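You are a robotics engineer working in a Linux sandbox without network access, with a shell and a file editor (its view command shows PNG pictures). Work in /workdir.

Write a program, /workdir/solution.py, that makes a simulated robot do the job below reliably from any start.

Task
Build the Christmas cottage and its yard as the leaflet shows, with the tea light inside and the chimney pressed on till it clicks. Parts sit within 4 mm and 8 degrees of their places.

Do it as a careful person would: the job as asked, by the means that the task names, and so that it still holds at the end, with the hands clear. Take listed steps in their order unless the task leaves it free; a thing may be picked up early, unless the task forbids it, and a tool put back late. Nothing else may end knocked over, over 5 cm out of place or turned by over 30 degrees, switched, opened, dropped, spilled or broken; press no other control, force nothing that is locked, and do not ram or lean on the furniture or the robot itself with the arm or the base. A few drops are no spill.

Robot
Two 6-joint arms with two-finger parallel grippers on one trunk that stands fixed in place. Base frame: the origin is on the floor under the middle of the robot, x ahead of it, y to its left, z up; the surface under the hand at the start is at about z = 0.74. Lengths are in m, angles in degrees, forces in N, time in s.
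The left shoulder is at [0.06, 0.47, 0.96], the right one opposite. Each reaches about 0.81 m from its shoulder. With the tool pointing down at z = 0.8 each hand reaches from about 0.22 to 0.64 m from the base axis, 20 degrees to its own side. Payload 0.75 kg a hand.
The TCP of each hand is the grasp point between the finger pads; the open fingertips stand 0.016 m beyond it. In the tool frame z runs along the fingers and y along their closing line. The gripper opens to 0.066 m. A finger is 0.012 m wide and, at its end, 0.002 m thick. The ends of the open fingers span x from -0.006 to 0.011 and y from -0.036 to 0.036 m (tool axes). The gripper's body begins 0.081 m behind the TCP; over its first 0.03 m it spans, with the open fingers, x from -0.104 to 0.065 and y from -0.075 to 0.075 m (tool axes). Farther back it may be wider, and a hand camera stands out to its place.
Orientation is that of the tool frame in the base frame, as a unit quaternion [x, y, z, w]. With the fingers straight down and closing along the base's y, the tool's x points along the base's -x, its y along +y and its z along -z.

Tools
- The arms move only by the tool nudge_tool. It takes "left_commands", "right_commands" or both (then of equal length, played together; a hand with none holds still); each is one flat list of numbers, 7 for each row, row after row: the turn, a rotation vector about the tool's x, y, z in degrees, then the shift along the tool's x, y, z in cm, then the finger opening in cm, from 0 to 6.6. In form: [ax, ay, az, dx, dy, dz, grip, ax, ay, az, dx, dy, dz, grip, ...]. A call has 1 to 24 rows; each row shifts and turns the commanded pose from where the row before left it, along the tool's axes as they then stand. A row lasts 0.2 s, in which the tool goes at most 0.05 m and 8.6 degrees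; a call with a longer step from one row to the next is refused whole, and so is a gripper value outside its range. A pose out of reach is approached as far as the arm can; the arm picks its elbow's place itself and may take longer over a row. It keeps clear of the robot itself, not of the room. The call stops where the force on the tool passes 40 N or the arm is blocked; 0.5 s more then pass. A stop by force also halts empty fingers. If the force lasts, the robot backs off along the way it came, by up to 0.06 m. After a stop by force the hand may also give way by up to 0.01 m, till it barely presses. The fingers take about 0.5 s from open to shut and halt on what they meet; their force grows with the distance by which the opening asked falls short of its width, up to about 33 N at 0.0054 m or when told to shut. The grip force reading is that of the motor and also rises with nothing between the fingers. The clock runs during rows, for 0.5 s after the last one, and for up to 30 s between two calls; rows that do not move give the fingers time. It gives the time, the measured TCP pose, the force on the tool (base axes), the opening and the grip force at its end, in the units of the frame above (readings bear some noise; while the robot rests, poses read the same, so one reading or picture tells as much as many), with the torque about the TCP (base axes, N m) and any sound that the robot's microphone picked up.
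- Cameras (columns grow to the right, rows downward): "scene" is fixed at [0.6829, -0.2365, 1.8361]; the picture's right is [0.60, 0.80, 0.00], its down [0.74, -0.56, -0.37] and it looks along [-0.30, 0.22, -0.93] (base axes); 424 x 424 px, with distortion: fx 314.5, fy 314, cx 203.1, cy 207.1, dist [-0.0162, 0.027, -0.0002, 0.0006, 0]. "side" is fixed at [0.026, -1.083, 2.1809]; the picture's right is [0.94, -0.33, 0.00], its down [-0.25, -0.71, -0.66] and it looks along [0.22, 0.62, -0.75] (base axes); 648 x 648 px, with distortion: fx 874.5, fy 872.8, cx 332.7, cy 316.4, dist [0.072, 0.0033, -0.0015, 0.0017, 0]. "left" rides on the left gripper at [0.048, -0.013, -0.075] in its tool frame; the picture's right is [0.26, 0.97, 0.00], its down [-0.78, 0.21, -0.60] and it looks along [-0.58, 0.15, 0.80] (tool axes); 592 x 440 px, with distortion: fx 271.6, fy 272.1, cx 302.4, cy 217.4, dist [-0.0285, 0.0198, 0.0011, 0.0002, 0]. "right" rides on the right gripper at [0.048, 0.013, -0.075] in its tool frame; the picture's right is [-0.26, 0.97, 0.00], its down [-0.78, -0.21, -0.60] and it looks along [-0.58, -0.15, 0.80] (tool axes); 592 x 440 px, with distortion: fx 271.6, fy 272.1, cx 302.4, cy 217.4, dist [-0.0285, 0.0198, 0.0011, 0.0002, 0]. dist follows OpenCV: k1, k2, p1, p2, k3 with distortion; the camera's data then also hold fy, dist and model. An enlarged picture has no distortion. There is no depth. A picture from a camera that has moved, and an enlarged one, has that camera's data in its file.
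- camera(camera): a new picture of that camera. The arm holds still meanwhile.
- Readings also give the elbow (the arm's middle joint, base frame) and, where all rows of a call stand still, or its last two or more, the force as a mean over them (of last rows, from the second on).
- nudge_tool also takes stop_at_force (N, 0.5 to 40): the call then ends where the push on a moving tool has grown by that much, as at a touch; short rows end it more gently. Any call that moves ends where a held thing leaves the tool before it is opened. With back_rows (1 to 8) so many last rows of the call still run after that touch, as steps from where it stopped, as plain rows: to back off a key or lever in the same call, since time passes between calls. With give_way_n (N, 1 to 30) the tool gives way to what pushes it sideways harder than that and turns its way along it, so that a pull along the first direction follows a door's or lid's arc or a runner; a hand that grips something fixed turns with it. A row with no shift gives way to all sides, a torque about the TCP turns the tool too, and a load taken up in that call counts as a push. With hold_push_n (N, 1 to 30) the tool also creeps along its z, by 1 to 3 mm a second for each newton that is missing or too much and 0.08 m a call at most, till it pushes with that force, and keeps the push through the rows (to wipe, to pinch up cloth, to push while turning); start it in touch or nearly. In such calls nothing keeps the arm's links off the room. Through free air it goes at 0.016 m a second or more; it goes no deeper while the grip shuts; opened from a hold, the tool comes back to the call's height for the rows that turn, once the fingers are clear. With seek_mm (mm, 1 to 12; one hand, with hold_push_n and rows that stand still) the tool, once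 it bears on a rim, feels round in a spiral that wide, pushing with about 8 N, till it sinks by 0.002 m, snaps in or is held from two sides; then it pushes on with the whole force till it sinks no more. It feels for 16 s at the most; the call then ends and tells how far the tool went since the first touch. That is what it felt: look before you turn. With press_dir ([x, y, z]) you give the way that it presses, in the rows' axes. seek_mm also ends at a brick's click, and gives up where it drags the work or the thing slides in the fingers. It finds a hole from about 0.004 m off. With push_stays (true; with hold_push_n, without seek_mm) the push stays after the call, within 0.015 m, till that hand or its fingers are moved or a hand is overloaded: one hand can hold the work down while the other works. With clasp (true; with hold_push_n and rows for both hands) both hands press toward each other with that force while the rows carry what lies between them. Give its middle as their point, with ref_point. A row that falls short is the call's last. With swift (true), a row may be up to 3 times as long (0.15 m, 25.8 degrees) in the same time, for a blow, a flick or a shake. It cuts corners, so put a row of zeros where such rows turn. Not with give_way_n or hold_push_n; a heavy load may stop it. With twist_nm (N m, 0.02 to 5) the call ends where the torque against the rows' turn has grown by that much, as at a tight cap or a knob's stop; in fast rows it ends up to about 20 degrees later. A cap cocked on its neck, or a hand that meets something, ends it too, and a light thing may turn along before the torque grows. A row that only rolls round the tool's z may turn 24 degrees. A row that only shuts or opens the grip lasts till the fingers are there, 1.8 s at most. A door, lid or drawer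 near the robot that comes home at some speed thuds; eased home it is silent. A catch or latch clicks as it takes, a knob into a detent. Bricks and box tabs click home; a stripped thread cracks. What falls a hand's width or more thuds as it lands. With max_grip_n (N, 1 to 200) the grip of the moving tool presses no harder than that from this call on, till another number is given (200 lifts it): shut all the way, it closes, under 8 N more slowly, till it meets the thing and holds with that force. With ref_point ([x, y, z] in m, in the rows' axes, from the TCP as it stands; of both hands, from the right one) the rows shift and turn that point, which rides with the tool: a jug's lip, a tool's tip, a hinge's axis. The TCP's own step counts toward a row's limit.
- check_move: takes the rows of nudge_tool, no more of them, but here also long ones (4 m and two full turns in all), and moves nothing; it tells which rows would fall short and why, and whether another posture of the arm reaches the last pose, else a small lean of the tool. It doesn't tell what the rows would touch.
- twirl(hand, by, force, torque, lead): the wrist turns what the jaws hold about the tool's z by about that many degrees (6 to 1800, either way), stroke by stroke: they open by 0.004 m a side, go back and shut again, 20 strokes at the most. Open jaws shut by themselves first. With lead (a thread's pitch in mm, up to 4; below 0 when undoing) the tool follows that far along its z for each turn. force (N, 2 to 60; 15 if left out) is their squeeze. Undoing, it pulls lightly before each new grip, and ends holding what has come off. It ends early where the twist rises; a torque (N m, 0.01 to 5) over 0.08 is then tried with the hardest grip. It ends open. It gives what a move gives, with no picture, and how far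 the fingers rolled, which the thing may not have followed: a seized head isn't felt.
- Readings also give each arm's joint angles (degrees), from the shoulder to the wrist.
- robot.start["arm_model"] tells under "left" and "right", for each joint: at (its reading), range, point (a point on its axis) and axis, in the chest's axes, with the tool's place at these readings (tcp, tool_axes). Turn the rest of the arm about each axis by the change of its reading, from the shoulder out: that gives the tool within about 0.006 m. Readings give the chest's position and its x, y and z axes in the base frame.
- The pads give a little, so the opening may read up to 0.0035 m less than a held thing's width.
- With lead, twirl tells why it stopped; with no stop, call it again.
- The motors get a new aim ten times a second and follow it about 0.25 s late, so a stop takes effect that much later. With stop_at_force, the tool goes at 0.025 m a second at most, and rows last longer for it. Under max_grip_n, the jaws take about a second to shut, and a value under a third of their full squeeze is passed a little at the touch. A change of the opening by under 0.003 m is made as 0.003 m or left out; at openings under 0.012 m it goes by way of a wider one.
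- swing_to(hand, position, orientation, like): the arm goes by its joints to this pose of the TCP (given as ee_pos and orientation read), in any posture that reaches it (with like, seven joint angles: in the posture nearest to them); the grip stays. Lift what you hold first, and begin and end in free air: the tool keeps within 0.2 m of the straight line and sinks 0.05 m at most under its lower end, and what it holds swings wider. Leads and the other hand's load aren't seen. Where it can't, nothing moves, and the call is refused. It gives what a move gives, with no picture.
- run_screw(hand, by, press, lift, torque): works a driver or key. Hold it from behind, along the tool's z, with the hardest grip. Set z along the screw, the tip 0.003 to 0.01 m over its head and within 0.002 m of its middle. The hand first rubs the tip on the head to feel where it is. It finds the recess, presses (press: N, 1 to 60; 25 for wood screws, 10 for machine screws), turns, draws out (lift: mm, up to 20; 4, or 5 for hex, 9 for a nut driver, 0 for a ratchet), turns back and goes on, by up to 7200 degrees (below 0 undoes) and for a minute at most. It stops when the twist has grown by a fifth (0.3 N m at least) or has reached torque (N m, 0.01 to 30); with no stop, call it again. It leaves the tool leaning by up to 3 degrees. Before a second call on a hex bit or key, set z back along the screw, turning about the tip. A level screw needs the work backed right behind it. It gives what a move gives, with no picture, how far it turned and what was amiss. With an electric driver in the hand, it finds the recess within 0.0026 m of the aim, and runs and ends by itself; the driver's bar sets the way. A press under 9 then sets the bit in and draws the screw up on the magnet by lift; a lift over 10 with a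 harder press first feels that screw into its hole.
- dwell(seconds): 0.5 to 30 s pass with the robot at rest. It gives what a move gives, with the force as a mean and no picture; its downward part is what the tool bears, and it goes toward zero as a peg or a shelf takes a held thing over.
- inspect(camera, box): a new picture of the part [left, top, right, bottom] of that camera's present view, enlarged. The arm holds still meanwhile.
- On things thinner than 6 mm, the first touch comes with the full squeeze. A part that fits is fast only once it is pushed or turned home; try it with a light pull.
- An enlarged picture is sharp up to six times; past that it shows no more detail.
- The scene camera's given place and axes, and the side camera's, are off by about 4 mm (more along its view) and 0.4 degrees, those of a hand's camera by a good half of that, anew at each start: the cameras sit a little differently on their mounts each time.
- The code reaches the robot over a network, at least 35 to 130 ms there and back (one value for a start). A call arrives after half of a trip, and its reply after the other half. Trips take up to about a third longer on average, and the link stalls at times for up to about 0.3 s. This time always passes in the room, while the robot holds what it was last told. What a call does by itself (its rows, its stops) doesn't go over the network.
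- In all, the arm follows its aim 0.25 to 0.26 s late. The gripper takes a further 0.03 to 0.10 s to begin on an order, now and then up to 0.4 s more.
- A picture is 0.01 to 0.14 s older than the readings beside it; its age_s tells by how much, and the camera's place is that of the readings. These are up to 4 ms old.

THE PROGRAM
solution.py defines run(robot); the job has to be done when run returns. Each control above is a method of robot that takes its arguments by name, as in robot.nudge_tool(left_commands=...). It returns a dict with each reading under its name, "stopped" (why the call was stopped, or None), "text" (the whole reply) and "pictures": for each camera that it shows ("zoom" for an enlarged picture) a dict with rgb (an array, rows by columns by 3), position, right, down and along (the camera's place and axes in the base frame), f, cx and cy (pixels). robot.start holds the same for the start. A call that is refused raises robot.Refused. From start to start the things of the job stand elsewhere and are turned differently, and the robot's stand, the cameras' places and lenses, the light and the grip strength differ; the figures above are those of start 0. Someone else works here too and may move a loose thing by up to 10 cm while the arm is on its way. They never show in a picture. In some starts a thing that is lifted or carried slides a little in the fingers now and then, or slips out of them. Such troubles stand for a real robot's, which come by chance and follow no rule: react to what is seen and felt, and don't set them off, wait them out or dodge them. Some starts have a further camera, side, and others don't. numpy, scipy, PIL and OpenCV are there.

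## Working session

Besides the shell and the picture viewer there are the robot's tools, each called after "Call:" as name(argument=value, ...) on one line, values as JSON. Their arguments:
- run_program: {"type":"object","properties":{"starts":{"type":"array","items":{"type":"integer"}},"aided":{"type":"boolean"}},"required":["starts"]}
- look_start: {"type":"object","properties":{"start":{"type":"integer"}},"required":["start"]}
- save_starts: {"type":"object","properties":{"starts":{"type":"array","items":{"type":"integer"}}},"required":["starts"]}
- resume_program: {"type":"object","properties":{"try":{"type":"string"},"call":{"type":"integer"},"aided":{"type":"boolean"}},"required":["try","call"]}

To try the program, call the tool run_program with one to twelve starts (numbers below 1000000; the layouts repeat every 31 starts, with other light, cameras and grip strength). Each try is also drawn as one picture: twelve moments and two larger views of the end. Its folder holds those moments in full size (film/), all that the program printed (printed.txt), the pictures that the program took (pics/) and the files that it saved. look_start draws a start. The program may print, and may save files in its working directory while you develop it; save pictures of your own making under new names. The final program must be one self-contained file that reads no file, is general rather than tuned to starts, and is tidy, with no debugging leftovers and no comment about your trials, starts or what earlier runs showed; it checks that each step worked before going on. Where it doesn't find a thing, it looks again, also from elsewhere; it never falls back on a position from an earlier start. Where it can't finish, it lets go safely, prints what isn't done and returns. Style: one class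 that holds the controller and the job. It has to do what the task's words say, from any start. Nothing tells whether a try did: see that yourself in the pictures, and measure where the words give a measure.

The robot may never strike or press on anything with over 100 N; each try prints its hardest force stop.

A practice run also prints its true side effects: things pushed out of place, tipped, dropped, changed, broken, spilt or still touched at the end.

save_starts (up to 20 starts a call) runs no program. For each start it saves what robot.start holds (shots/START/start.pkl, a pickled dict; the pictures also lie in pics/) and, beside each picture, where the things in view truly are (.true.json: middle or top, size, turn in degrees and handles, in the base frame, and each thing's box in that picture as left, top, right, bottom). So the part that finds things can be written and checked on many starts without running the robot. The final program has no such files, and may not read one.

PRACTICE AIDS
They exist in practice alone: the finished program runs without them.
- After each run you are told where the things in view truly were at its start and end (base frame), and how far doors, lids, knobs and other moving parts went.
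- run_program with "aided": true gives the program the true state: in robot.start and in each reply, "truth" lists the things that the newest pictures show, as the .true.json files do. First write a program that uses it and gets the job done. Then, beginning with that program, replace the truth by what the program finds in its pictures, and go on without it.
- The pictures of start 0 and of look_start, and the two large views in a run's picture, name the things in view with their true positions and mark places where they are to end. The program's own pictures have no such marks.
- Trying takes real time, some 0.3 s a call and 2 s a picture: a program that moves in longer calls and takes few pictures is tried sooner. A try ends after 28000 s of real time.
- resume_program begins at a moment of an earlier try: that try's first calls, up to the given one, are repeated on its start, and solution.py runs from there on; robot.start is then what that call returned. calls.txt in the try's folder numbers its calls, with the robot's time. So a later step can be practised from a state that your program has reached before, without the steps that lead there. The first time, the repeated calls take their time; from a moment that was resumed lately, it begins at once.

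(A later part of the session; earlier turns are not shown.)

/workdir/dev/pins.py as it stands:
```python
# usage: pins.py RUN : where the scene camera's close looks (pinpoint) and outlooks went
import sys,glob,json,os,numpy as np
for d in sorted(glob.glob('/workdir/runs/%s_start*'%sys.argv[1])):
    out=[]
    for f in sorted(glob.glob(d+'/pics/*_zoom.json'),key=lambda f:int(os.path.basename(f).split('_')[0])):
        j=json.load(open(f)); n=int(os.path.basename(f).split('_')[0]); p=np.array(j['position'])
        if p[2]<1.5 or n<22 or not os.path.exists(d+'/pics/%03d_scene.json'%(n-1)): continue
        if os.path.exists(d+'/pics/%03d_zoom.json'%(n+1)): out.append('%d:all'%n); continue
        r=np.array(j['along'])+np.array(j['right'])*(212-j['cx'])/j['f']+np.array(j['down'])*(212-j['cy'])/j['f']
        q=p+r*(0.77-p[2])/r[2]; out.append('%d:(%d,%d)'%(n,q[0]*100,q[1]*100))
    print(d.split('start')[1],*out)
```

View /workdir/v/a.png

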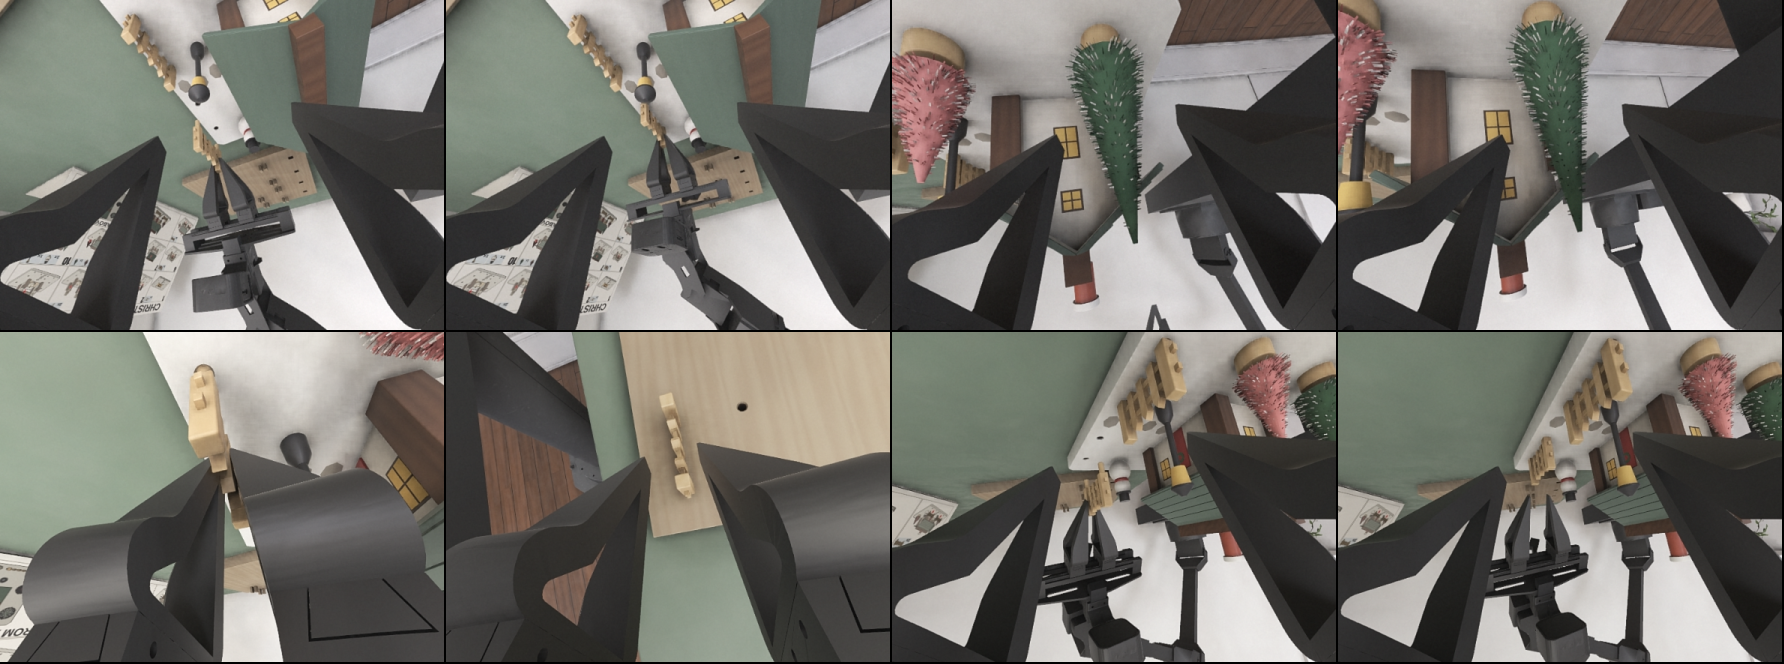

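```bash
cd /workdir && ls runs | tail -12 && cmp solution.py bak/final_051.py && wc -l solution.py && cat runs/051_start152/printed.txt | tail -20; ls runs/051_start152/pics | sed -n '1,400p' | awk -F_ '$1>=700 && $1<=1030' | tr '\n' ' '
```

```text
049_start169
049_start175
049_start201
050_start105
051_start118
051_start120
051_start124
051_start126
051_start127
051_start128
051_start136
051_start152
2526 solution.py
The cottage and its yard are built.
1000_zoom.json 1000_zoom.png 1001_zoom.json 1001_zoom.png 1002_left.json 1002_left.png 1003_right.json 1003_right.png 1005_right.json 1005_right.png 1006_zoom.json 1006_zoom.png 1008_right.json 1008_right.png 1009_zoom.json 1009_zoom.png 1010_scene.json 1010_scene.png 1011_zoom.json 1011_zoom.png 1014_left.json 1014_left.png 1015_zoom.json 1015_zoom.png 1017_left.json 1017_left.png 1018_zoom.json 1018_zoom.png 1030_left.json 1030_left.png 
```

```bash
cd /workdir && cat src/f_find.py
```

```text
    # ------------------------------------------------------------ finding the kit

    def family(self, item):
        """The item and all that stands on it."""
        return [item] + [member for other in self.things.values() if other.parent is item for member in self.family(other)]

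    def supports(self):
        """The table and the boards."""
        return self.fixed[:1] + [self.things[name] for name in BOARDS]

    def relocate(self, item, frame, spread, parent=None):
        """Notes that the item, with all that stands on it, is somewhere else."""
        members, change = self.family(item), frame @ inverse(item.pose)
        self.put(item, frame, spread, parent)
        for member in members[1:]:
            self.put(member, change @ member.pose, SEATED, member.parent)

    def measure_table(self, shot):
        """Finds the table's edges, and so the wall to its left and the laden side table to its right."""
        proof = evidence(shot.views[0], [BENCH, fixture(box("table", (90, 1010), (-910, 910), (720, 740), False))])
        row, column, plain = cells(proof, TABLE_GRID)
        cost = proof.cost[row, column]
        green = plain & (cost[..., MATERIAL["table"]] < np.minimum(cost[..., MATERIAL["hand"]], 1.4))
        green = ndimage.binary_opening(green, iterations=3)
        (right, top), (left, _) = np.percentile(TABLE_GRID[green][:, 1:] / MM, [0.5, 99.5], axis=0)
        near = np.percentile(TABLE_GRID[0, green.argmax(1)[green.any(1)], 0], 20) / MM
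        self.fixed = [fixture(box("table", (near, 1200), (right, left), (top - 30, top))),
                      fixture(box("snow", (0, 1200), (left + 18, left + 100), (top - 30, top + 600), False)), BENCH,
                      fixture(box("hand", (near - 100, 1200), (right - 600, right - 20), (top - 30, top), False)),
                      fixture(box("hand", (near - 100, 1200), (right - 600, right - 130), (top, top + 120), False))]

    def measure_leaflet(self, shots):
        """Rules out the space in which the leaflet stands: the largest patch of the table that is hidden in all shots."""
        seen, bare = np.zeros((2,) + TABLE_GRID.shape[:2], bool)
        for shot in shots:
            proof = evidence(self.aimed(shot).views[0], self.others())
            row, column, plain = cells(proof, TABLE_GRID)
            seen |= plain
            bare |= plain & (proof.cost[row, column, MATERIAL["table"]] < 1.2)
        inside = (outside(self.fixed[0].shape.solids[0], TABLE_GRID - 0.02 * Z + 0.05 * Y) < 0) & (TABLE_GRID[..., 1] > -0.2)
        hidden = seen & inside & ~ndimage.binary_opening(bare, iterations=2) & (TABLE_GRID[..., 0] < 0.9)
        labels, count = ndimage.label(ndimage.binary_opening(hidden, np.ones((9, 9))))
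        if count:
            patch = TABLE_GRID[labels == 1 + np.bincount(labels.ravel())[1:].argmax()] / MM
            foot = patch[patch[:, 0] < patch[:, 0].min() + 120]
            foot = foot[ConvexHull(foot[:, :2]).vertices]
            self.fixed.append(fixture(solid("hand", [point + [x, y, z] for point in foot for y in (-55, 55)
                                                     for x, z in ((-8, 0), (80, 320), (300, 320), (300, 0))], False)))

    def options(self, item, shots, near=None, wrong=()):
        """Where the shots' colours suggest that a thing is: near a point, or anywhere on the table but at the wrong places."""
        members, table = self.family(item), self.fixed[0].shape.solids[0]
        others = self.others(*members) + [fixture(box("hand", *(place[:, None] / MM + [-22, 22]), False)) for place in wrong]
        proofs = [evidence(view, others) for shot in shots for view in self.aimed(shot).views[1:] or shot.views]
        region = np.c_[table.low[:2], np.minimum(table.high[:2], [0.62 if item.kind in BOARDS else 0.82, 1])]
        if near is not None:
            region = np.clip(near[:2], region[:, 0], region[:, 1])[:, None] + [-0.05, 0.05]
        supports, least = (self.fixed[:1], -0.2) if item.kind in BOARDS else (self.supports(), -0.4 if near is None else -1)
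        scale, distinct = np.array([1, 1, 2, 0.04, 0.04, 0.04]), []
        for option in likely_poses(proofs, members, supports, region, stances(item.kind), least):
            borne = outside(table, carry(option.pose, item.shape.middle) * [1, 1, 0] + [0, 0.01, TABLE_TOP - 0.015]) < 0
            if borne and option.share > 0.1 and all(norm(difference(item.kind, option.pose, other.pose) * scale) > 0.015
                                                    for other in distinct):
                distinct.append(option)
        return [option for option in distinct if near is None or not mistaken(proofs, item.shape, option.pose)]

    def find_board(self, item, shots):
        """Finds the base, the rack or the board; the edges of it and of what stands on it tell which way round it is."""
        def fitted(frame, chosen):
            self.relocate(item, frame, ROUGHLY)
            fits = [self.fit(shot, self.family(item)) for shot in chosen]
            return Record(pose=twisted(frame, fits[0].change[:6] * [1, 1, 0, 0, 0, 1]),
                          share=sum(fit.found.sum() for fit in fits) / (sum(fit.seen.sum() for fit in fits) + 30))

        before, frames = item.pose, [option.pose for option in self.options(item, shots)[:12]] + [item.pose]
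        frames += [frames[0] @ flat(0, 0, 0, yaw) for yaw in range(15, 360, 15)]
        rough = sorted((fitted(frame, shots[:1]) for frame in frames), key=lambda fit: -fit.share)
        best = max((fitted(frame, shots) for fit in rough[:2] for frame in ways_round(fit.pose, 4)), key=lambda fit: fit.share)
        item.sure = best.share > 0.6
        self.log("BOARD", item.name, len(frames), rough[0].share, best.share, best.pose[:3, 3] * 1e3, float(yaw_of(best.pose) / DEG))
        self.relocate(item, best.pose if item.sure else before, ROUGHLY)
        if item.sure:
            self.observe(shots[0], self.family(item))
            self.observe_all(shots[1:])

    def overview(self, *corners):
        """The scene camera's picture, enlarged round these points of the table, or else over each half of it."""
        shot = self.shoot("scene")
        halves = [[(x, y * side, 0.76) for x in (0.26, 0.76) for y in (-0.1, 0.6)] for side in (1, -1)]
        for points in [corners] if corners else halves:
            self.enlarge(shot, np.array(points))
        return shot

    def outlook(self, index):
        """Pictures of the whole table from the scene camera and from both hands, which look from elsewhere each time."""
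        for arm in self.arms.values():
            x, y, distance, elevation, azimuth = OUTLOOKS[index % len(OUTLOOKS)]
            side = SIDE[arm.hand]
            tool = eye_pose(arm, np.array([x, y * side, 0.75]), distance, elevation, -azimuth * side)
            if arm.synced:
                self.travel(arm, tool)
            else:
                self.swing(arm, tool)
        return [self.overview(), *map(self.shoot, SIDE)]

    def spot(self, item, shots, wrong=()):
        """Notes where a loose part most likely is, leaving out the places where it was looked for in vain."""
        options = [option for option in self.options(item, shots, None, wrong) if not self.taken(item, option.pose)]
        self.relocate(item, options[0].pose if options else NOWHERE, spread_of(5, 10))
        return bool(options)

    def survey(self):
        """Finds the table, the boards with their stock, and roughly the loose parts."""
        for arm in self.arms.values():
            self.calibrate(arm)
        for name in BOARDS + LOOSE:
            item = self.add(name, name, NOWHERE, SEATED)
            for member, kind, place in STOCK.get(name, ()):
                self.add(member, kind, NOWHERE @ flat(*place), SEATED, item)
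        first = self.overview()
        for index in range(len(OUTLOOKS)):
            shots = self.outlook(index)
            self.measure_table(shots[0])
            for name in BOARDS:
                if not self.things[name].sure:
                    self.find_board(self.things[name], shots)
            if all(self.things[name].sure for name in BOARDS):
                break
        else:
            raise Trouble("the base, the rack or the board can't be found")
        self.observe_all(shots)
        self.measure_table(self.aimed(shots[0]))
        shots += [first] + self.outlook(index + 1)
        self.observe_all(shots[-3:])
        self.measure_leaflet(shots)
        for name in LOOSE:
            self.spot(self.things[name], shots)

    def pinpoint(self, item):
        """Looks closely from two sides at where a part is thought to be, and finds just how it lies there."""
        target, shots, axis = middle_of(item), [], None
        box_around = target + lattice(*[(step * (item.shape.radius + 0.02), 1) for step in np.eye(3)]) * [1, 1, 0.6]
        for _ in range(2):
            arm = self.watch_from([view for arm in self.arms.values() if not arm.load for view in
                                   self.viewpoints(arm, [item], target, 0.14 + item.shape.radius, axis, elevation=45)])
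            if arm:
                shots.append(self.shoot(arm.hand))
                self.observe_all(shots[-1:])
                axis = np.cross(Z, target - self.enlarge(shots[-1], box_around).views[0].pose[:3, 3])
        shots.append(self.overview(*box_around))
        views, best = [shot.views[-1] for shot in shots], Record(merit=0.9, pose=None)
        options = self.options(item, shots, target)[:5]
        if "tree" not in item.kind:                           # the other parts can be told by their edges alone
            options.append(Record(pose=item.pose, share=0.35, score=options[0].score if options else 1))
        for option in options:
            upright = option.pose[2, 2] > 0.9999
            spread = spread_of((4, 4, 1), (0.7, 0.7, 5)) if upright else spread_of((4, 4, 2), 8)
            fit = align(views, self.others(item), [moved(item, option.pose)], spread, np.zeros(6), (16, 10, 6, 4))
            share = fit.found[0] / (fit.seen[0] + 10)
            merit = share + option.share * option.score / options[0].score
            self.note("%.2f/%.2f/%.2f" % (option.share, option.score * 1e3, share))
            if merit > best.merit and share > 0.4 and not self.taken(item, twisted(option.pose, fit.change)):
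                best = Record(merit=merit, pose=twisted(option.pose, fit.change))
        item.sure = best.pose is not None
        if item.sure:
            self.relocate(item, best.pose, spread_of(2, 3))
            if item.kind == "post":
                self.find_grooves(item, views)
        return shots

    def find_grooves(self, item, views):
        """Turns a post's pose, if the views clearly call for it, till its grooves lie on the faces that show stripes."""
        marks = np.array([[(9, y, z) for z in range(6, 62, 4)] for y in range(-5, 6)]) * MM
        others, scores = self.others(item), np.array([0.02, 0.02, -0.02, -0.02])
        for view in views:
            eye, change = view.pose[:3, 3], align([view], others, [item], spread_of(1.5, 1), np.zeros(6), (7, 4, 2.5)).change
            for index, frame in enumerate(ways_round(twisted(item.pose, change), 4)):
                pixels, rays = project(view, carry(frame, marks)), carry(frame, marks).reshape(-1, 3) - eye
                bare = (cast(others + view.hands, eye, unit(rays))[0] > norm(rays)) & in_view(view, pixels.reshape(-1, 2), 2)
                striped = np.clip(np.ptp(np.log(colours_at(view.rgb, pixels).sum(2) + 1), axis=0) - 0.25, -0.15, 0.15)
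                scores[index] += max(-unit(rays.mean(0)) @ frame[:3, 0], 0) ** 2 * striped @ bare.reshape(len(marks), -1).all(0)
        self.note("grooves %s" % scores)
        item.pose = ways_round(item.pose, 4)[np.argmax(scores + np.roll(scores, -1))]

    def locate(self, item):
        """Finds a part unless its pose is known: first where it was, then all over the table."""
        wrong = []
        for index in range(len(OUTLOOKS) + 2):
            if not item.sure and item.pose[2, 3] > 0:
                wrong.append(middle_of(item))
                self.pinpoint(item)
            if item.sure:
                return
            shots = self.outlook(index)
            self.observe_all(shots)
            self.spot(item, shots, wrong[1:])
        raise Trouble(f"the {item.name} can't be found")

    def look(self, arms, focus, close=None):
        """Corrects the estimate by these hands' pictures, enlarged round some points if they are given.

        A thing of the focus that doesn't show well where it is expected is looked for around there. Gives those not found.
        """
        shots = [self.shoot(arm.hand) if close is None else self.enlarge(self.shoot(arm.hand), close) for arm in arms]
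        shares = self.observe_all(shots)
        for item in focus:
            if self.seek(shots, item):
                shares.update(self.observe_all(shots, self.family(item)))
        return [item.name for item in focus if shares.get(item.name, 1) < 0.5]

    def seek(self, shots, item):
        """Tries the ways in which a thing may have slid, and takes one that fits the shots clearly better, if any."""
        members, (pivot, twists) = self.family(item), self.leeway(item)
        others = self.others(*members)

        def fitted(twist):
            change = twisted(pivot, twist) @ inverse(pivot)
            first, *borne = (moved(member, change @ member.pose) for member in members)
            root = 2.5 * lever((first.pose - pivot)[:3, 3]) @ twists
            fit = align([self.aimed(shot).views[0 if item.kind in BOARDS else -1] for shot in shots], others + borne, [first],
                        root @ root.T + spread_of(0.4, 0.2), np.zeros(6), (12, 7, 4, 2.5) if twist.any() else (4, 2.5))
            return Record(pose=twisted(first.pose, fit.change), found=fit.found[0],
                          share=(fit.found[0] + 15) / (fit.seen[0] + 20))

        if fitted(np.zeros(6)).share > (0.86 if item.holder else 0.74):
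            return False
        for shot in shots:
            if len(shot.views) == 1 and item.kind not in BOARDS:
                self.enlarge(shot, skin_of(item))
        present = fitted(np.zeros(6))
        fits = [fitted(size * twist) for twist in twists.T for size in (-16, -12, -8, -4, 4, 8, 12, 16)
                if abs(size) * norm(twist * np.repeat([1, 2 * item.shape.radius], 3)) > 2.5 * MM]
        best = max([present] + [fit for fit in fits if fit.found >= present.found and not self.buried(item, fit.pose)],
                   key=lambda fit: fit.share - norm((fit.pose - item.pose)[:3, 3]) / 0.5)
        self.note("%.2f>%.2f" % (present.share, best.share))
        if best.share < max(present.share + 0.12 / len(shots), 0.55):
            return False
        change = twisted(item.pose, difference(item.kind, item.pose, best.pose)) @ inverse(item.pose)
        for member in members:
            member.pose = change @ member.pose
        if item.holder:
            item.hold = inverse(item.holder.tool) @ item.pose
        self.unsettle(item, 2)
        return True

    def buried(self, item, frame):
        """Whether more of a thing than its pegs would be in the ground, were it there."""
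        points = carry(frame, item.shape.skin[item.shape.skin[:, 2] >= 0])
        return np.any(points[:, 2] < ground(self.supports(), points) - 3 * MM)

    def taken(self, item, frame):
        """Whether much of a thing would be inside another one whose pose is known, were it there."""
        def inside(other):
            points = carry(inverse(other.pose) @ frame, item.shape.patches[:, :3])
            return np.min([outside(body, points) for body in other.shape.solids], 0) < 2 * MM

        return any(inside(other).mean() > 0.5 for other in self.things.values()
                   if other.sure and other is not item and other.kind not in BOARDS)

    def leeway(self, item):
        """A pivot, and as columns the twists about it by which a thing may slide a little, in the fingers or where it stands."""
        if not item.holder:
            lengthwise = 2 if item.kind == "roof" else 0.7
            spread = spread_of((1, 1, 0), (0, 0, 0.4)) if item.kind in BOARDS else spread_of((lengthwise, 0.7, 0.7), 1)
            return pose(None, item.pose[:3, 3]), both(item.pose[:3, :3]) @ np.sqrt(spread)
        tool = item.holder.tool
        level = unit(np.cross(tool[:3, 1], Z))
        axes = linalg.block_diag(np.c_[level, tool[:3, 1], np.cross(level, tool[:3, 1])], tool[:3, :3])
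        spread = spread_of((1, 0.2, 1), (max(abs(item.grip.lean) / 16, 0.5), 1.5, 0.5))
        return pose(None, carry(tool, PADS)), axes @ np.sqrt(spread)

    def unsettle(self, item, size):
        """Allows for a thing's having slid by about that many millimetres."""
        pivot, twists = self.leeway(item)
        axes = item.holder.tool[:3, :3] if item.holder else np.eye(3)
        root = size * both(axes.T) @ lever((item.pose - pivot)[:3, 3]) @ twists
        self.loosen(item, root @ root.T)

    def doubt(self):
        """Allows for the boards' having been nudged, and for the arms' being less well known than was thought."""
        for name in BOARDS:
            self.unsettle(self.things[name], 3)
        for arm in self.arms.values():
            self.spread[arm.slot, arm.slot] += ARM_DOUBT
```

```bash
cd /workdir && cat src/h_job.py
```

```text
    # ------------------------------------------------------------ the job

    def seated(self, item, parent, spot, slack=3 * MM):
        """Whether a part is in its place."""
        error = difference(item.kind, parent.pose @ spot, item.pose)
        return not item.holder and norm(error[:2]) < slack and abs(error[2]) < 3.5 * MM and norm(error[3:]) < 6 * DEG

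    def plan_for(self, item, seat):
        return self.plan(item, ways_round(seat, PARTS[item.kind].turns), PARTS[item.kind].entry + 0.02)

    def plan_aside(self, item):
        """A plan that takes a part away from the base, to stand or lie there. A wall that lay flat could not be taken again."""
        if item.kind in PANELS and not item.holder:
            return None
        for around in ([0.45, -0.5], [0.45, -0.3], [0.4, 0.4], [0.3, -0.3], [0.3, 0.3]):
            for place in islice(self.free_places(item, np.array(around), 0.04), 1):
                level, goals = skin_of(moved(item, place))[:, 2].min(), ways_round(place, 12) * (item.kind in FLAT_FOOTED)
                for yaw in range(0, 360, 30) if item.kind not in ("tea light", "roof") else ():
                    for frame in ways_round(flat(0, 0, 0, yaw) @ pose(turn(X * (104 if "tree" in item.kind else 92) * DEG)), 4):
                        lying = moved(item, frame)
                        goals.append(shifted(frame, np.r_[(place[:3, 3] - middle_of(lying))[:2],
                                                          level - skin_of(lying)[:, 2].min()]))
                plan = self.plan(item, goals, 0.04, final=False)
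                if plan:
                    return plan
        return None

    def bring(self, item, planner):
        """Gets a part into the hand that can take it to its goal, and gives the last link of the plan, if there is one."""
        def sound(plan):
            return plan and abs(plan.start.grip.lean) <= 5

        for _ in range(8):
            plan = planner()
            racked = any(item is other for other in self.borne_by(self.things["rack"]))
            if racked and not sound(plan) and self.draw_rack(lambda: sound(planner())):
                self.locate(item)
                continue
            if not plan and (item.holder or item.kind not in PANELS or item.pose[2, 2] > 0.98):
                return None
            if not plan:
                self.scoop(item)
            elif not item.holder:
                self.take(item, plan.start)
            elif plan.meeting:
                self.hand_over(item, plan.meeting)
            elif not plan.stopover:
                return plan.end
            elif plan.board:
                self.fit_in(item, plan.board, plan.end)
            else:
                self.set_down(item, plan.end)
        raise Trouble(f"the {item.name} doesn't get into a useful grip")

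    def recover(self):
        """After some trouble: blames the grips, takes the hands up out of the work, and makes sure of the robot's command."""
        for arm in self.arms.values():
            if arm.load:
                arm.load.setbacks += 1
                arm.load.faults[arm.load.grip.way] += 1
            if self.fast(arm.load):
                self.let_go(arm, arm.load.grip.opening, self.things["roof"])
            if gap(self.bulk(arm, arm.tool), self.others(arm.load), 0.015) < 0.015 or not arm.synced:
                path = self.raised(arm, next(self.exits(arm, arm.tool, 0.008)), arm.tool[2, 3] + 0.05)
                self.follow(arm, path[1:] or path, 0.015, free=False)
            if not arm.synced:
                self.swing(arm, tool_at(arm.hand, arm.joints))

    def persist(self, step, *arguments):
        """Tries a step till it says that it is done; a board that has been lost is found again first."""
        reason = "it doesn't stay done"
        for _ in range(TRIES):
            try:
                for board in map(self.things.get, BOARDS):
                    for index in range(len(OUTLOOKS)):
                        if not board.sure:
                            self.find_board(board, self.outlook(index))
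                if step(*arguments):
                    return
            except Trouble as trouble:
                reason = trouble
                self.log("TROUBLE", trouble)
                self.recover()
                self.doubt()
        raise Trouble(reason)

    def build(self, name, parent, spot):
        """Does one step of the leaflet; tells whether the part is now in its place.

        The roof, which no hole guides, is judged more strictly.
        """
        item, parent, slack = self.things[name], self.things[parent], (2 if name == "roof" else 3) * MM
        self.empty_hands(item)
        self.locate(parent)
        if self.fast(item):
            self.put(item, parent.pose @ spot, SEATED, parent)
            item.sure = True
        self.locate(item)
        if not self.seated(item, parent, spot, slack):
            if name == "roof" and self.clicked and self.seated(item, parent, spot, 0.015):
                self.slide_roof(item, parent, spot)
            elif link := self.bring(item, lambda: self.plan_for(item, parent.pose @ spot)):
                self.fit_in(item, parent, link)
            else:
                self.make_room(item, parent.pose @ spot)
        if name == "chimney" and not self.clicked and self.seated(item, parent, spot):
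            self.press_home(item, parent)
        item.done = self.seated(item, parent, spot, slack) and (name != "chimney" or self.clicked)
        if item.done:
            self.put(item, item.pose, SEATED, parent)
        return item.done

    def lay_aside(self, item):
        """Puts a part out of the way."""
        self.empty_hands(item)
        self.locate(item)
        self.log("ASIDE", item.name)
        link = self.bring(item, lambda: self.plan_aside(item))
        if not link:
            item.sure = bool(item.holder)
            raise Trouble(f"no grip gets hold of the {item.name}")
        self.set_down(item, link)
        return True

    def empty_hands(self, kept=None):
        """Puts down whatever else a hand still holds."""
        for arm in self.arms.values():
            if arm.load and arm.load is not kept:
                self.lay_aside(arm.load)
        return True

    def hindrances(self, item, seat):
        """As few loose neighbours of a part or of its seat as have to go for it to be taken there."""
        others = [other for other in map(self.things.get, ("snowman", "lamp") + LOOSE)
                  if not (item.holder or other is item or other.done) and gap([other], [item, moved(item, seat)], 0.2) < 0.2]
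        frames, needed = [other.pose for other in others], []
        for other in others:
            other.pose = NOWHERE
        for other, frame in zip(others, frames) if others and self.plan_for(item, seat) else ():
            other.pose = frame
            if not self.plan_for(item, seat):
                other.pose = NOWHERE
                needed.append(other)
        for other, frame in zip(others, frames):
            other.pose = frame
        return needed

    def within_reach(self, item, seat, shift):
        """Whether a hand could set a part into its seat, were the base slid by that much."""
        kind = PARTS[item.kind]
        with supposing(self.family(self.things["base"]), shift):
            return any(self.easiest(arm, item, ways_round(shifted(seat, shift), kind.turns), grip, kind.entry + 0.02)
                       for grip in kind.grips for arm in self.arms.values())

    def make_room(self, item, seat):
        """For a part that can't be taken to its seat: slides the base, or lays aside what hinders, or else the part itself."""
        shift = self.best_shift(BOARDS[1:] + LOOSE, lambda shift: all(
            self.within_reach(item, seat, shift + [0.008, miss, 0]) for miss in (0.012, -0.012)))
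        if norm(shift) <= 0.05 * self.within_reach(item, seat, 0 * Z) or not self.slide(self.things["base"], shift):
            self.lay_aside(next(filter(self.plan_aside, self.hindrances(item, seat)), item))

    def hemmed_in(self, shift):
        """The loose parts that the cottage would put out of reach before their turn, were the base slid by that much."""
        base, room, items = self.things["base"], self.fixed, []
        seats, built = {"base": shifted(base.pose, shift)}, []
        with supposing([base], shift):
            for name, parent, spot in STEPS:
                item, seats[name] = self.things[name], seats[parent] @ spot
                if name in LOOSE[1:] and gap([item], built + [base], 0.1) < 0.1:
                    self.fixed = room + built
                    plan = self.plan_for(item, seats[name])
                    if not plan or plan.start.cost > 5:
                        items.append(item)
                built.append(thing(item.kind, seats[name]))
        self.fixed = room
        return items

    def borne_by(self, board):
        """The things that stand on a board, or lie well within its edges."""
        inner = board.shape.highs[0, :2] - 0.02
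        return [item for item in self.things.values() if item is not board and not item.holder
                and (item.parent is board or np.all(np.abs(carry(inverse(board.pose), middle_of(item)))[:2] < inner))]

    def in_the_way(self, board, shift, names):
        """Those of these things that a board would come too near, were it slid by that much."""
        swept, borne = [moved(board, shifted(board.pose, share * shift)) for share in (1, 0.75, 0.5, 0.25)], self.borne_by(board)
        return (item for item in self.others(*borne) if item.name in names
                and gap(swept, [item], 0.012) < np.clip(gap([board], [item], 0.012) - 2 * MM, -5 * MM, 0.01))

    def best_shift(self, names, useful=lambda shift: True):
        """The useful shift that takes the base past these things, as near as can be to where both hands reach all of it."""
        base, table = self.things["base"], self.fixed[0].shape.solids[0]
        near = table.low[0] - 0.005 - holes_of(base)[:, 0].min()  # pressing on a seat must not tip the base over the edge
        ideal = np.array([max(near, 0.375), 0.04, base.pose[2, 3]]) - base.pose[:3, 3]
        steps = sorted(lattice((0.01 * X, 20), (0.01 * Y, 12)), key=lambda step: (step[0] < 0, norm(step * [1.5, 1, 1])))
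        free = (ideal + step for step in steps if step[0] > -0.035 and not any(self.in_the_way(base, ideal + step, names)))
        return next(filter(useful, free), 0 * Z)

    def clear_way(self):
        """Lays aside the loose parts that lean on the base, keep it from being slid, or would be hemmed in by it."""
        base, loose = self.things["base"], [self.things[name] for name in LOOSE]
        for item in loose[1:]:
            with suppress(Trouble):
                self.locate(item)
        shift, free = self.best_shift(BOARDS[1:] + LOOSE), self.best_shift(BOARDS[1:])
        shift = free if norm(free - shift) > 0.025 else shift * (norm(shift) > 0.025)
        leaning = [item for item in loose[1:] if gap([base], [item], 0.003) < 0.003]
        awkward = {item.name: item for item in (*leaning, *self.in_the_way(base, shift, LOOSE), *self.hemmed_in(shift))}
        for item in awkward.values():
            if self.plan_aside(item):
                with suppress(Trouble):
                    self.persist(self.lay_aside, item)

    def hold_on(self, board, shift):
        """How a hand can slide a board by that much: by the base's ring, or with a corner of the shut fingertips in a hole."""
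        def free(hold):
            stages = [arm_things(hold.arm.hand, shifted(hold.tool, share * shift), hold.opening) for share in (0, 0.5, 1)]
            return (gap(stages[0], borne, 0.008) >= 0.008 and gap(stages[0][2:], [board], 0.008) >= 0.008
                    and gap(sum(stages, []), self.others(board, self.fixed[0], *borne), 0.01) >= 0.01)

        way, borne, holds = unit(shift), self.borne_by(board), []
        for arm, spin, tilt in product([arm for arm in self.arms.values() if not arm.load], range(0, 360, 15), (0, 15, 28, 38)):
            if board.name == "base":
                tool = shifted(board.pose @ flat(0, 35), -0.003 * way) @ grip_pose(Z * 5 * MM * np.sin(tilt * DEG), 0, spin, tilt)
                holds.append(Record(arm=arm, tool=tool, opening=WIDE, hole=0 * Z,
                                    cost=((tilt - 15) / 25) ** 2 + 3 * norm(np.cross(tool[:3, 1], way)) ** 2))
            tool = board.pose @ grip_pose(0 * Z, 0, spin, tilt) @ flat(-6, 0)
            holds += [Record(arm=arm, tool=shifted(tool, hole - MM * way), opening=0.035, hole=hole,
                             cost=5 + ((tilt - 38) / 10) ** 2 + 8 * norm(unit(hole) - way) ** 2
                             + 12 * norm(unit(tool[:3, 2] * [1, 1, 0]) + way) ** 2)
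                      for hole in holes_of(board) if tilt and hole @ way > 0]
        for hold in holds:
            hold.cost += self.strain(hold.arm, shifted(hold.tool, 0.05 * Z), hold.tool, shifted(hold.tool, shift))
        return next((hold for hold in sorted(holds, key=lambda hold: hold.cost) if hold.cost < np.inf and free(hold)), None)

    def slide(self, board, whole):
        """Slides a board by one stroke of a shift; tells whether a hand could get at it."""
        self.log("drag", board.name, board.pose[:3, 3] * 1e3, whole * 1e3)
        for stroke in (0.07, 0.03):
            shift = whole / np.ceil(norm(whole) / stroke)
            if hold := self.hold_on(board, shift):
                break
        else:
            return False
        arm, within, by_ring = hold.arm, inverse(board.pose) @ hold.tool, not hold.hole.any()
        arm.grip = hold.opening
        self.travel(arm, shifted(hold.tool, 0.05 * Z), room=[hold.tool, shifted(hold.tool, shift)])
        self.confirm([arm], [board])
        arm.grip = WIDE if by_ring else 0
        for height, pace in ((0.015, 0.015), (0.005, 0.01), (-0.001, 0.005)):
            self.move(arm, shifted(board.pose @ within, height * Z), pace, free=height > 0)
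        if by_ring:
            self.set_grip(arm, 0, max_grip_n=25)
        else:
            self.press(arm, arm.aim, TOW_FORCE, 0 * Z)
            self.log("TOW", arm.hand, hold.cost, hold.tool[:3, 2], hold.hole * 1e3, twist_between(board.pose @ within, arm.tool) * U)
        for item in self.borne_by(board):
            item.parent = item.parent or board
        for item in map(self.things.get, LOOSE):
            item.sure &= item.done or gap([board], [item], 0.012) >= 0.012
        start, gone = arm.tool, 0 * Z
        goal = shifted(start, -(0.003 if by_ring else TOW_FORCE / 460) * Z)
        for _ in range(2):                                    # a second pull makes up for the arm's giving way
            if norm(shift - gone) > 0.004 and (arm.opening > 0.04 or not by_ring):
                path, goal = self.line(arm, goal, shifted(goal, shift - gone), 0.007), shifted(goal, shift - gone)
                if self.follow(arm, path, 0.012, free=False)["stopped"]:
                    break
                gone = (arm.tool - start)[:3, 3] * [1, 1, 0] - 0.004 * unit(shift)
                self.log("stroke", shift * 1e3, twist_between(start, arm.tool) * U)
        veer = np.cross(hold.hole, gone) / (hold.hole @ hold.hole + 0.3 * board.shape.radius ** 2)
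        self.relocate(board, twisted(board.pose, np.r_[gone - np.cross(veer, hold.hole), veer] * [1, 1, 0, 0, 0, 1]), ROUGHLY)
        self.set_grip(arm, WIDE if by_ring else 0)
        self.move(arm, shifted(arm.tool, 0.015 * Z), pace=0.01, free=False)
        arm.grip = hold.opening
        self.move(arm, shifted(arm.tool, 0.05 * Z), rest=2)
        self.confirm([arm], [board])
        return True

    def draw_base(self, slack=0.025):
        """Slides the base a stroke toward where both hands reach all of it; tells whether there is no more to do."""
        shift = self.best_shift(BOARDS[1:] + LOOSE)
        return norm(shift) < slack or not self.slide(self.things["base"], shift)

    def draw_rack(self, useful):
        """Slides the rack a stroke nearer, but never far from its place, if that would be useful; tells whether it did."""
        rack = self.things["rack"]
        if self.rack_home is None:
            self.rack_home = rack.pose
        shift = (self.rack_home @ flat(-12, -39) - rack.pose)[:3, 3] * [1, 1, 0]
        if shift[0] > -0.008 or any(self.in_the_way(rack, shift, BOARDS[:2] + LOOSE)):
            return False
        with supposing([rack] + self.borne_by(rack), shift + 0.015 * unit(shift)):
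            worthwhile = useful()
        return worthwhile and self.slide(rack, shift)

    def review(self):
        """Looks the whole work over from both sides, and notes which parts don't show in their places."""
        base, shares = self.things["base"], {}
        parts = self.family(base)[1:]
        for arm in self.arms.values():
            if self.watch_from(self.viewpoints(arm, self.family(base), base.pose[:3, 3] + 0.03 * Z, 0.3, elevation=50)):
                for item in parts:
                    self.unsettle(item, 1)
                for name, share in self.observe(self.enlarge(self.shoot(arm.hand), skin_of(base)), self.family(base)).items():
                    shares[name] = max(share, shares.get(name, 0))
        for name, parent, spot in STEPS:
            item = self.things[name]
            self.log("REVIEW", name, shares.get(name, -1.0), difference(item.kind, self.things[parent].pose @ spot, item.pose) * U)
            item.sure = shares.get(name, 1) > 0.4
            item.done = item.sure and self.seated(item, self.things[parent], spot)
        return True

    def assemble(self):
        self.survey()
        self.log("SURVEYED")
        for _ in range(3):
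            self.clear_way()
            with suppress(Trouble):
                self.persist(self.draw_base)
        for _ in range(2):
            for due in accumulate(LEAFLET):
                for step in self.left_of(due):
                    with suppress(Trouble):
                        self.persist(self.build, *step)
                for step in self.left_of(due):
                    self.persist(self.build, *step)
            self.persist(self.review)
            if not self.left_of(STEPS):
                break

    def left_of(self, steps):
        return [step for step in steps if step[0] not in self.things or not self.things[step[0]].done]

    def finish(self):
        """Puts down what the hands still hold, and takes them clear."""
        with suppress(Trouble):
            self.persist(self.empty_hands)
        for arm in self.arms.values():
            if arm.load:
                with suppress(Trouble):
                    self.release(arm)
        for arm in [*self.arms.values()] * 2:
            self.withdraw(arm)

    def work(self):
        try:
            self.assemble()
        except Trouble as trouble:
            print(f"Stopped: {trouble}.")
        finally:
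            self.finish()
            missing = [name for name, _, _ in self.left_of(STEPS)]
            print(f"Not in place: {', '.join(missing)}." if missing else "The cottage and its yard are built.")
```

```bash
cd /workdir && python dev/pins.py 051 2>&1 | grep -A30 152 | head -50; ls runs/051_start152/pics | awk -F_ '$1>=725 && $1<=820' | grep png | tr '\n' ' '; sed -n '715,790p' runs/051_start152/calls.txt | cut -c1-150
```

```text
152 31:(62,-20) 40:(53,-11) 53:(46,-51) 64:(38,-17) 75:(36,-25) 116:(53,-11) 507:(56,31) 751:(53,9) 764:(32,4) 768:all 779:(31,10) 784:all 795:(44,7) 799:all 810:(53,8) 815:all 822:all 829:all 836:all 848:(41,6) 853:all 864:(31,10) 869:all 881:(45,7) 885:all 896:(53,8) 901:all 908:all 915:all 922:all 935:(40,7) 940:all 947:all 959:(31,10) 963:all 974:(53,8) 979:all 986:all 993:all 1000:all 1011:(39,6)
729_right.png 730_left.png 732_right.png 733_zoom.png 734_left.png 735_zoom.png 745_left.png 746_zoom.png 748_left.png 749_zoom.png 750_scene.png 751_zoom.png 757_left.png 758_zoom.png 761_left.png 762_zoom.png 763_scene.png 764_zoom.png 767_scene.png 768_zoom.png 769_zoom.png 770_left.png 771_right.png 773_left.png 774_zoom.png 776_left.png 777_zoom.png 778_scene.png 779_zoom.png 783_scene.png 784_zoom.png 785_zoom.png 786_left.png 787_right.png 789_right.png 790_zoom.png 792_right.png 793_zoom.png 794_scene.png 795_zoom.png 798_scene.png 799_zoom.png 800_zoom.png 801_left.png 802_right.png 804_right.png 805_zoom.png 807_right.png 808_zoom.png 809_scene.png 810_zoom.png 814_scene.png 815_zoom.png 816_zoom.png 817_left.png 818_right.png 715 1216.1 s camera
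716 1216.4 s inspect
717 1216.5 s camera
718 1216.6 s inspect
719 1222.9 s nudge_tool
720 1225.5 s nudge_tool
721 1225.6 s camera
722 1225.7 s inspect
723 1225.8 s inspect
724 1225.9 s camera
725 1226.0 s camera
726 1234.0 s nudge_tool
727 1234.1 s camera
728 1234.3 s inspect
729 1238.6 s nudge_tool
730 1238.6 s camera
731 1238.9 s inspect
732 1239.0 s camera
733 1239.0 s inspect
734 1246.1 s nudge_tool
735 1247.1 s nudge_tool
736 1250.9 s nudge_tool
737 1251.0 s camera
738 1251.3 s inspect
739 1251.3 s inspect
740 1251.4 s camera
741 1251.5 s camera
742 1259.3 s nudge_tool
743 1259.3 s camera
744 1259.6 s inspect
745 1263.7 s nudge_tool
746 1263.7 s camera
747 1264.0 s inspect
748 1264.0 s camera
749 1264.1 s inspect
750 1268.7 s nudge_tool
751 1271.9 s nudge_tool
752 1272.0 s camera
753 1272.0 s inspect
754 1272.1 s inspect
755 1272.2 s camera
756 1272.4 s camera
757 1280.2 s nudge_tool
758 1280.3 s camera
759 1280.5 s inspect
760 1283.2 s nudge_tool
761 1283.3 s camera
762 1283.5 s inspect
763 1283.6 s camera
764 1283.7 s inspect
765 1289.4 s nudge_tool
766 1294.9 s nudge_tool
767 1298.5 s nudge_tool
768 1298.6 s camera
769 1298.6 s inspect
770 1298.7 s inspect
771 1298.8 s camera
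772 1298.9 s camera
773 1306.1 s nudge_tool
774 1309.9 s nudge_tool
775 1310.0 s camera
776 1310.0 s inspect
777 1310.1 s inspect
778 1310.2 s camera
779 1310.3 s camera
780 1318.7 s nudge_tool
781 1323.5 s nudge_tool
782 1323.5 s camera
783 1323.6 s inspect
784 1323.7 s inspect
785 1324.0 s camera
786 1324.0 s camera
787 1331.4 s nudge_tool
788 1335.5 s nudge_tool
789 1335.5 s camera
790 1335.6 s inspect
```

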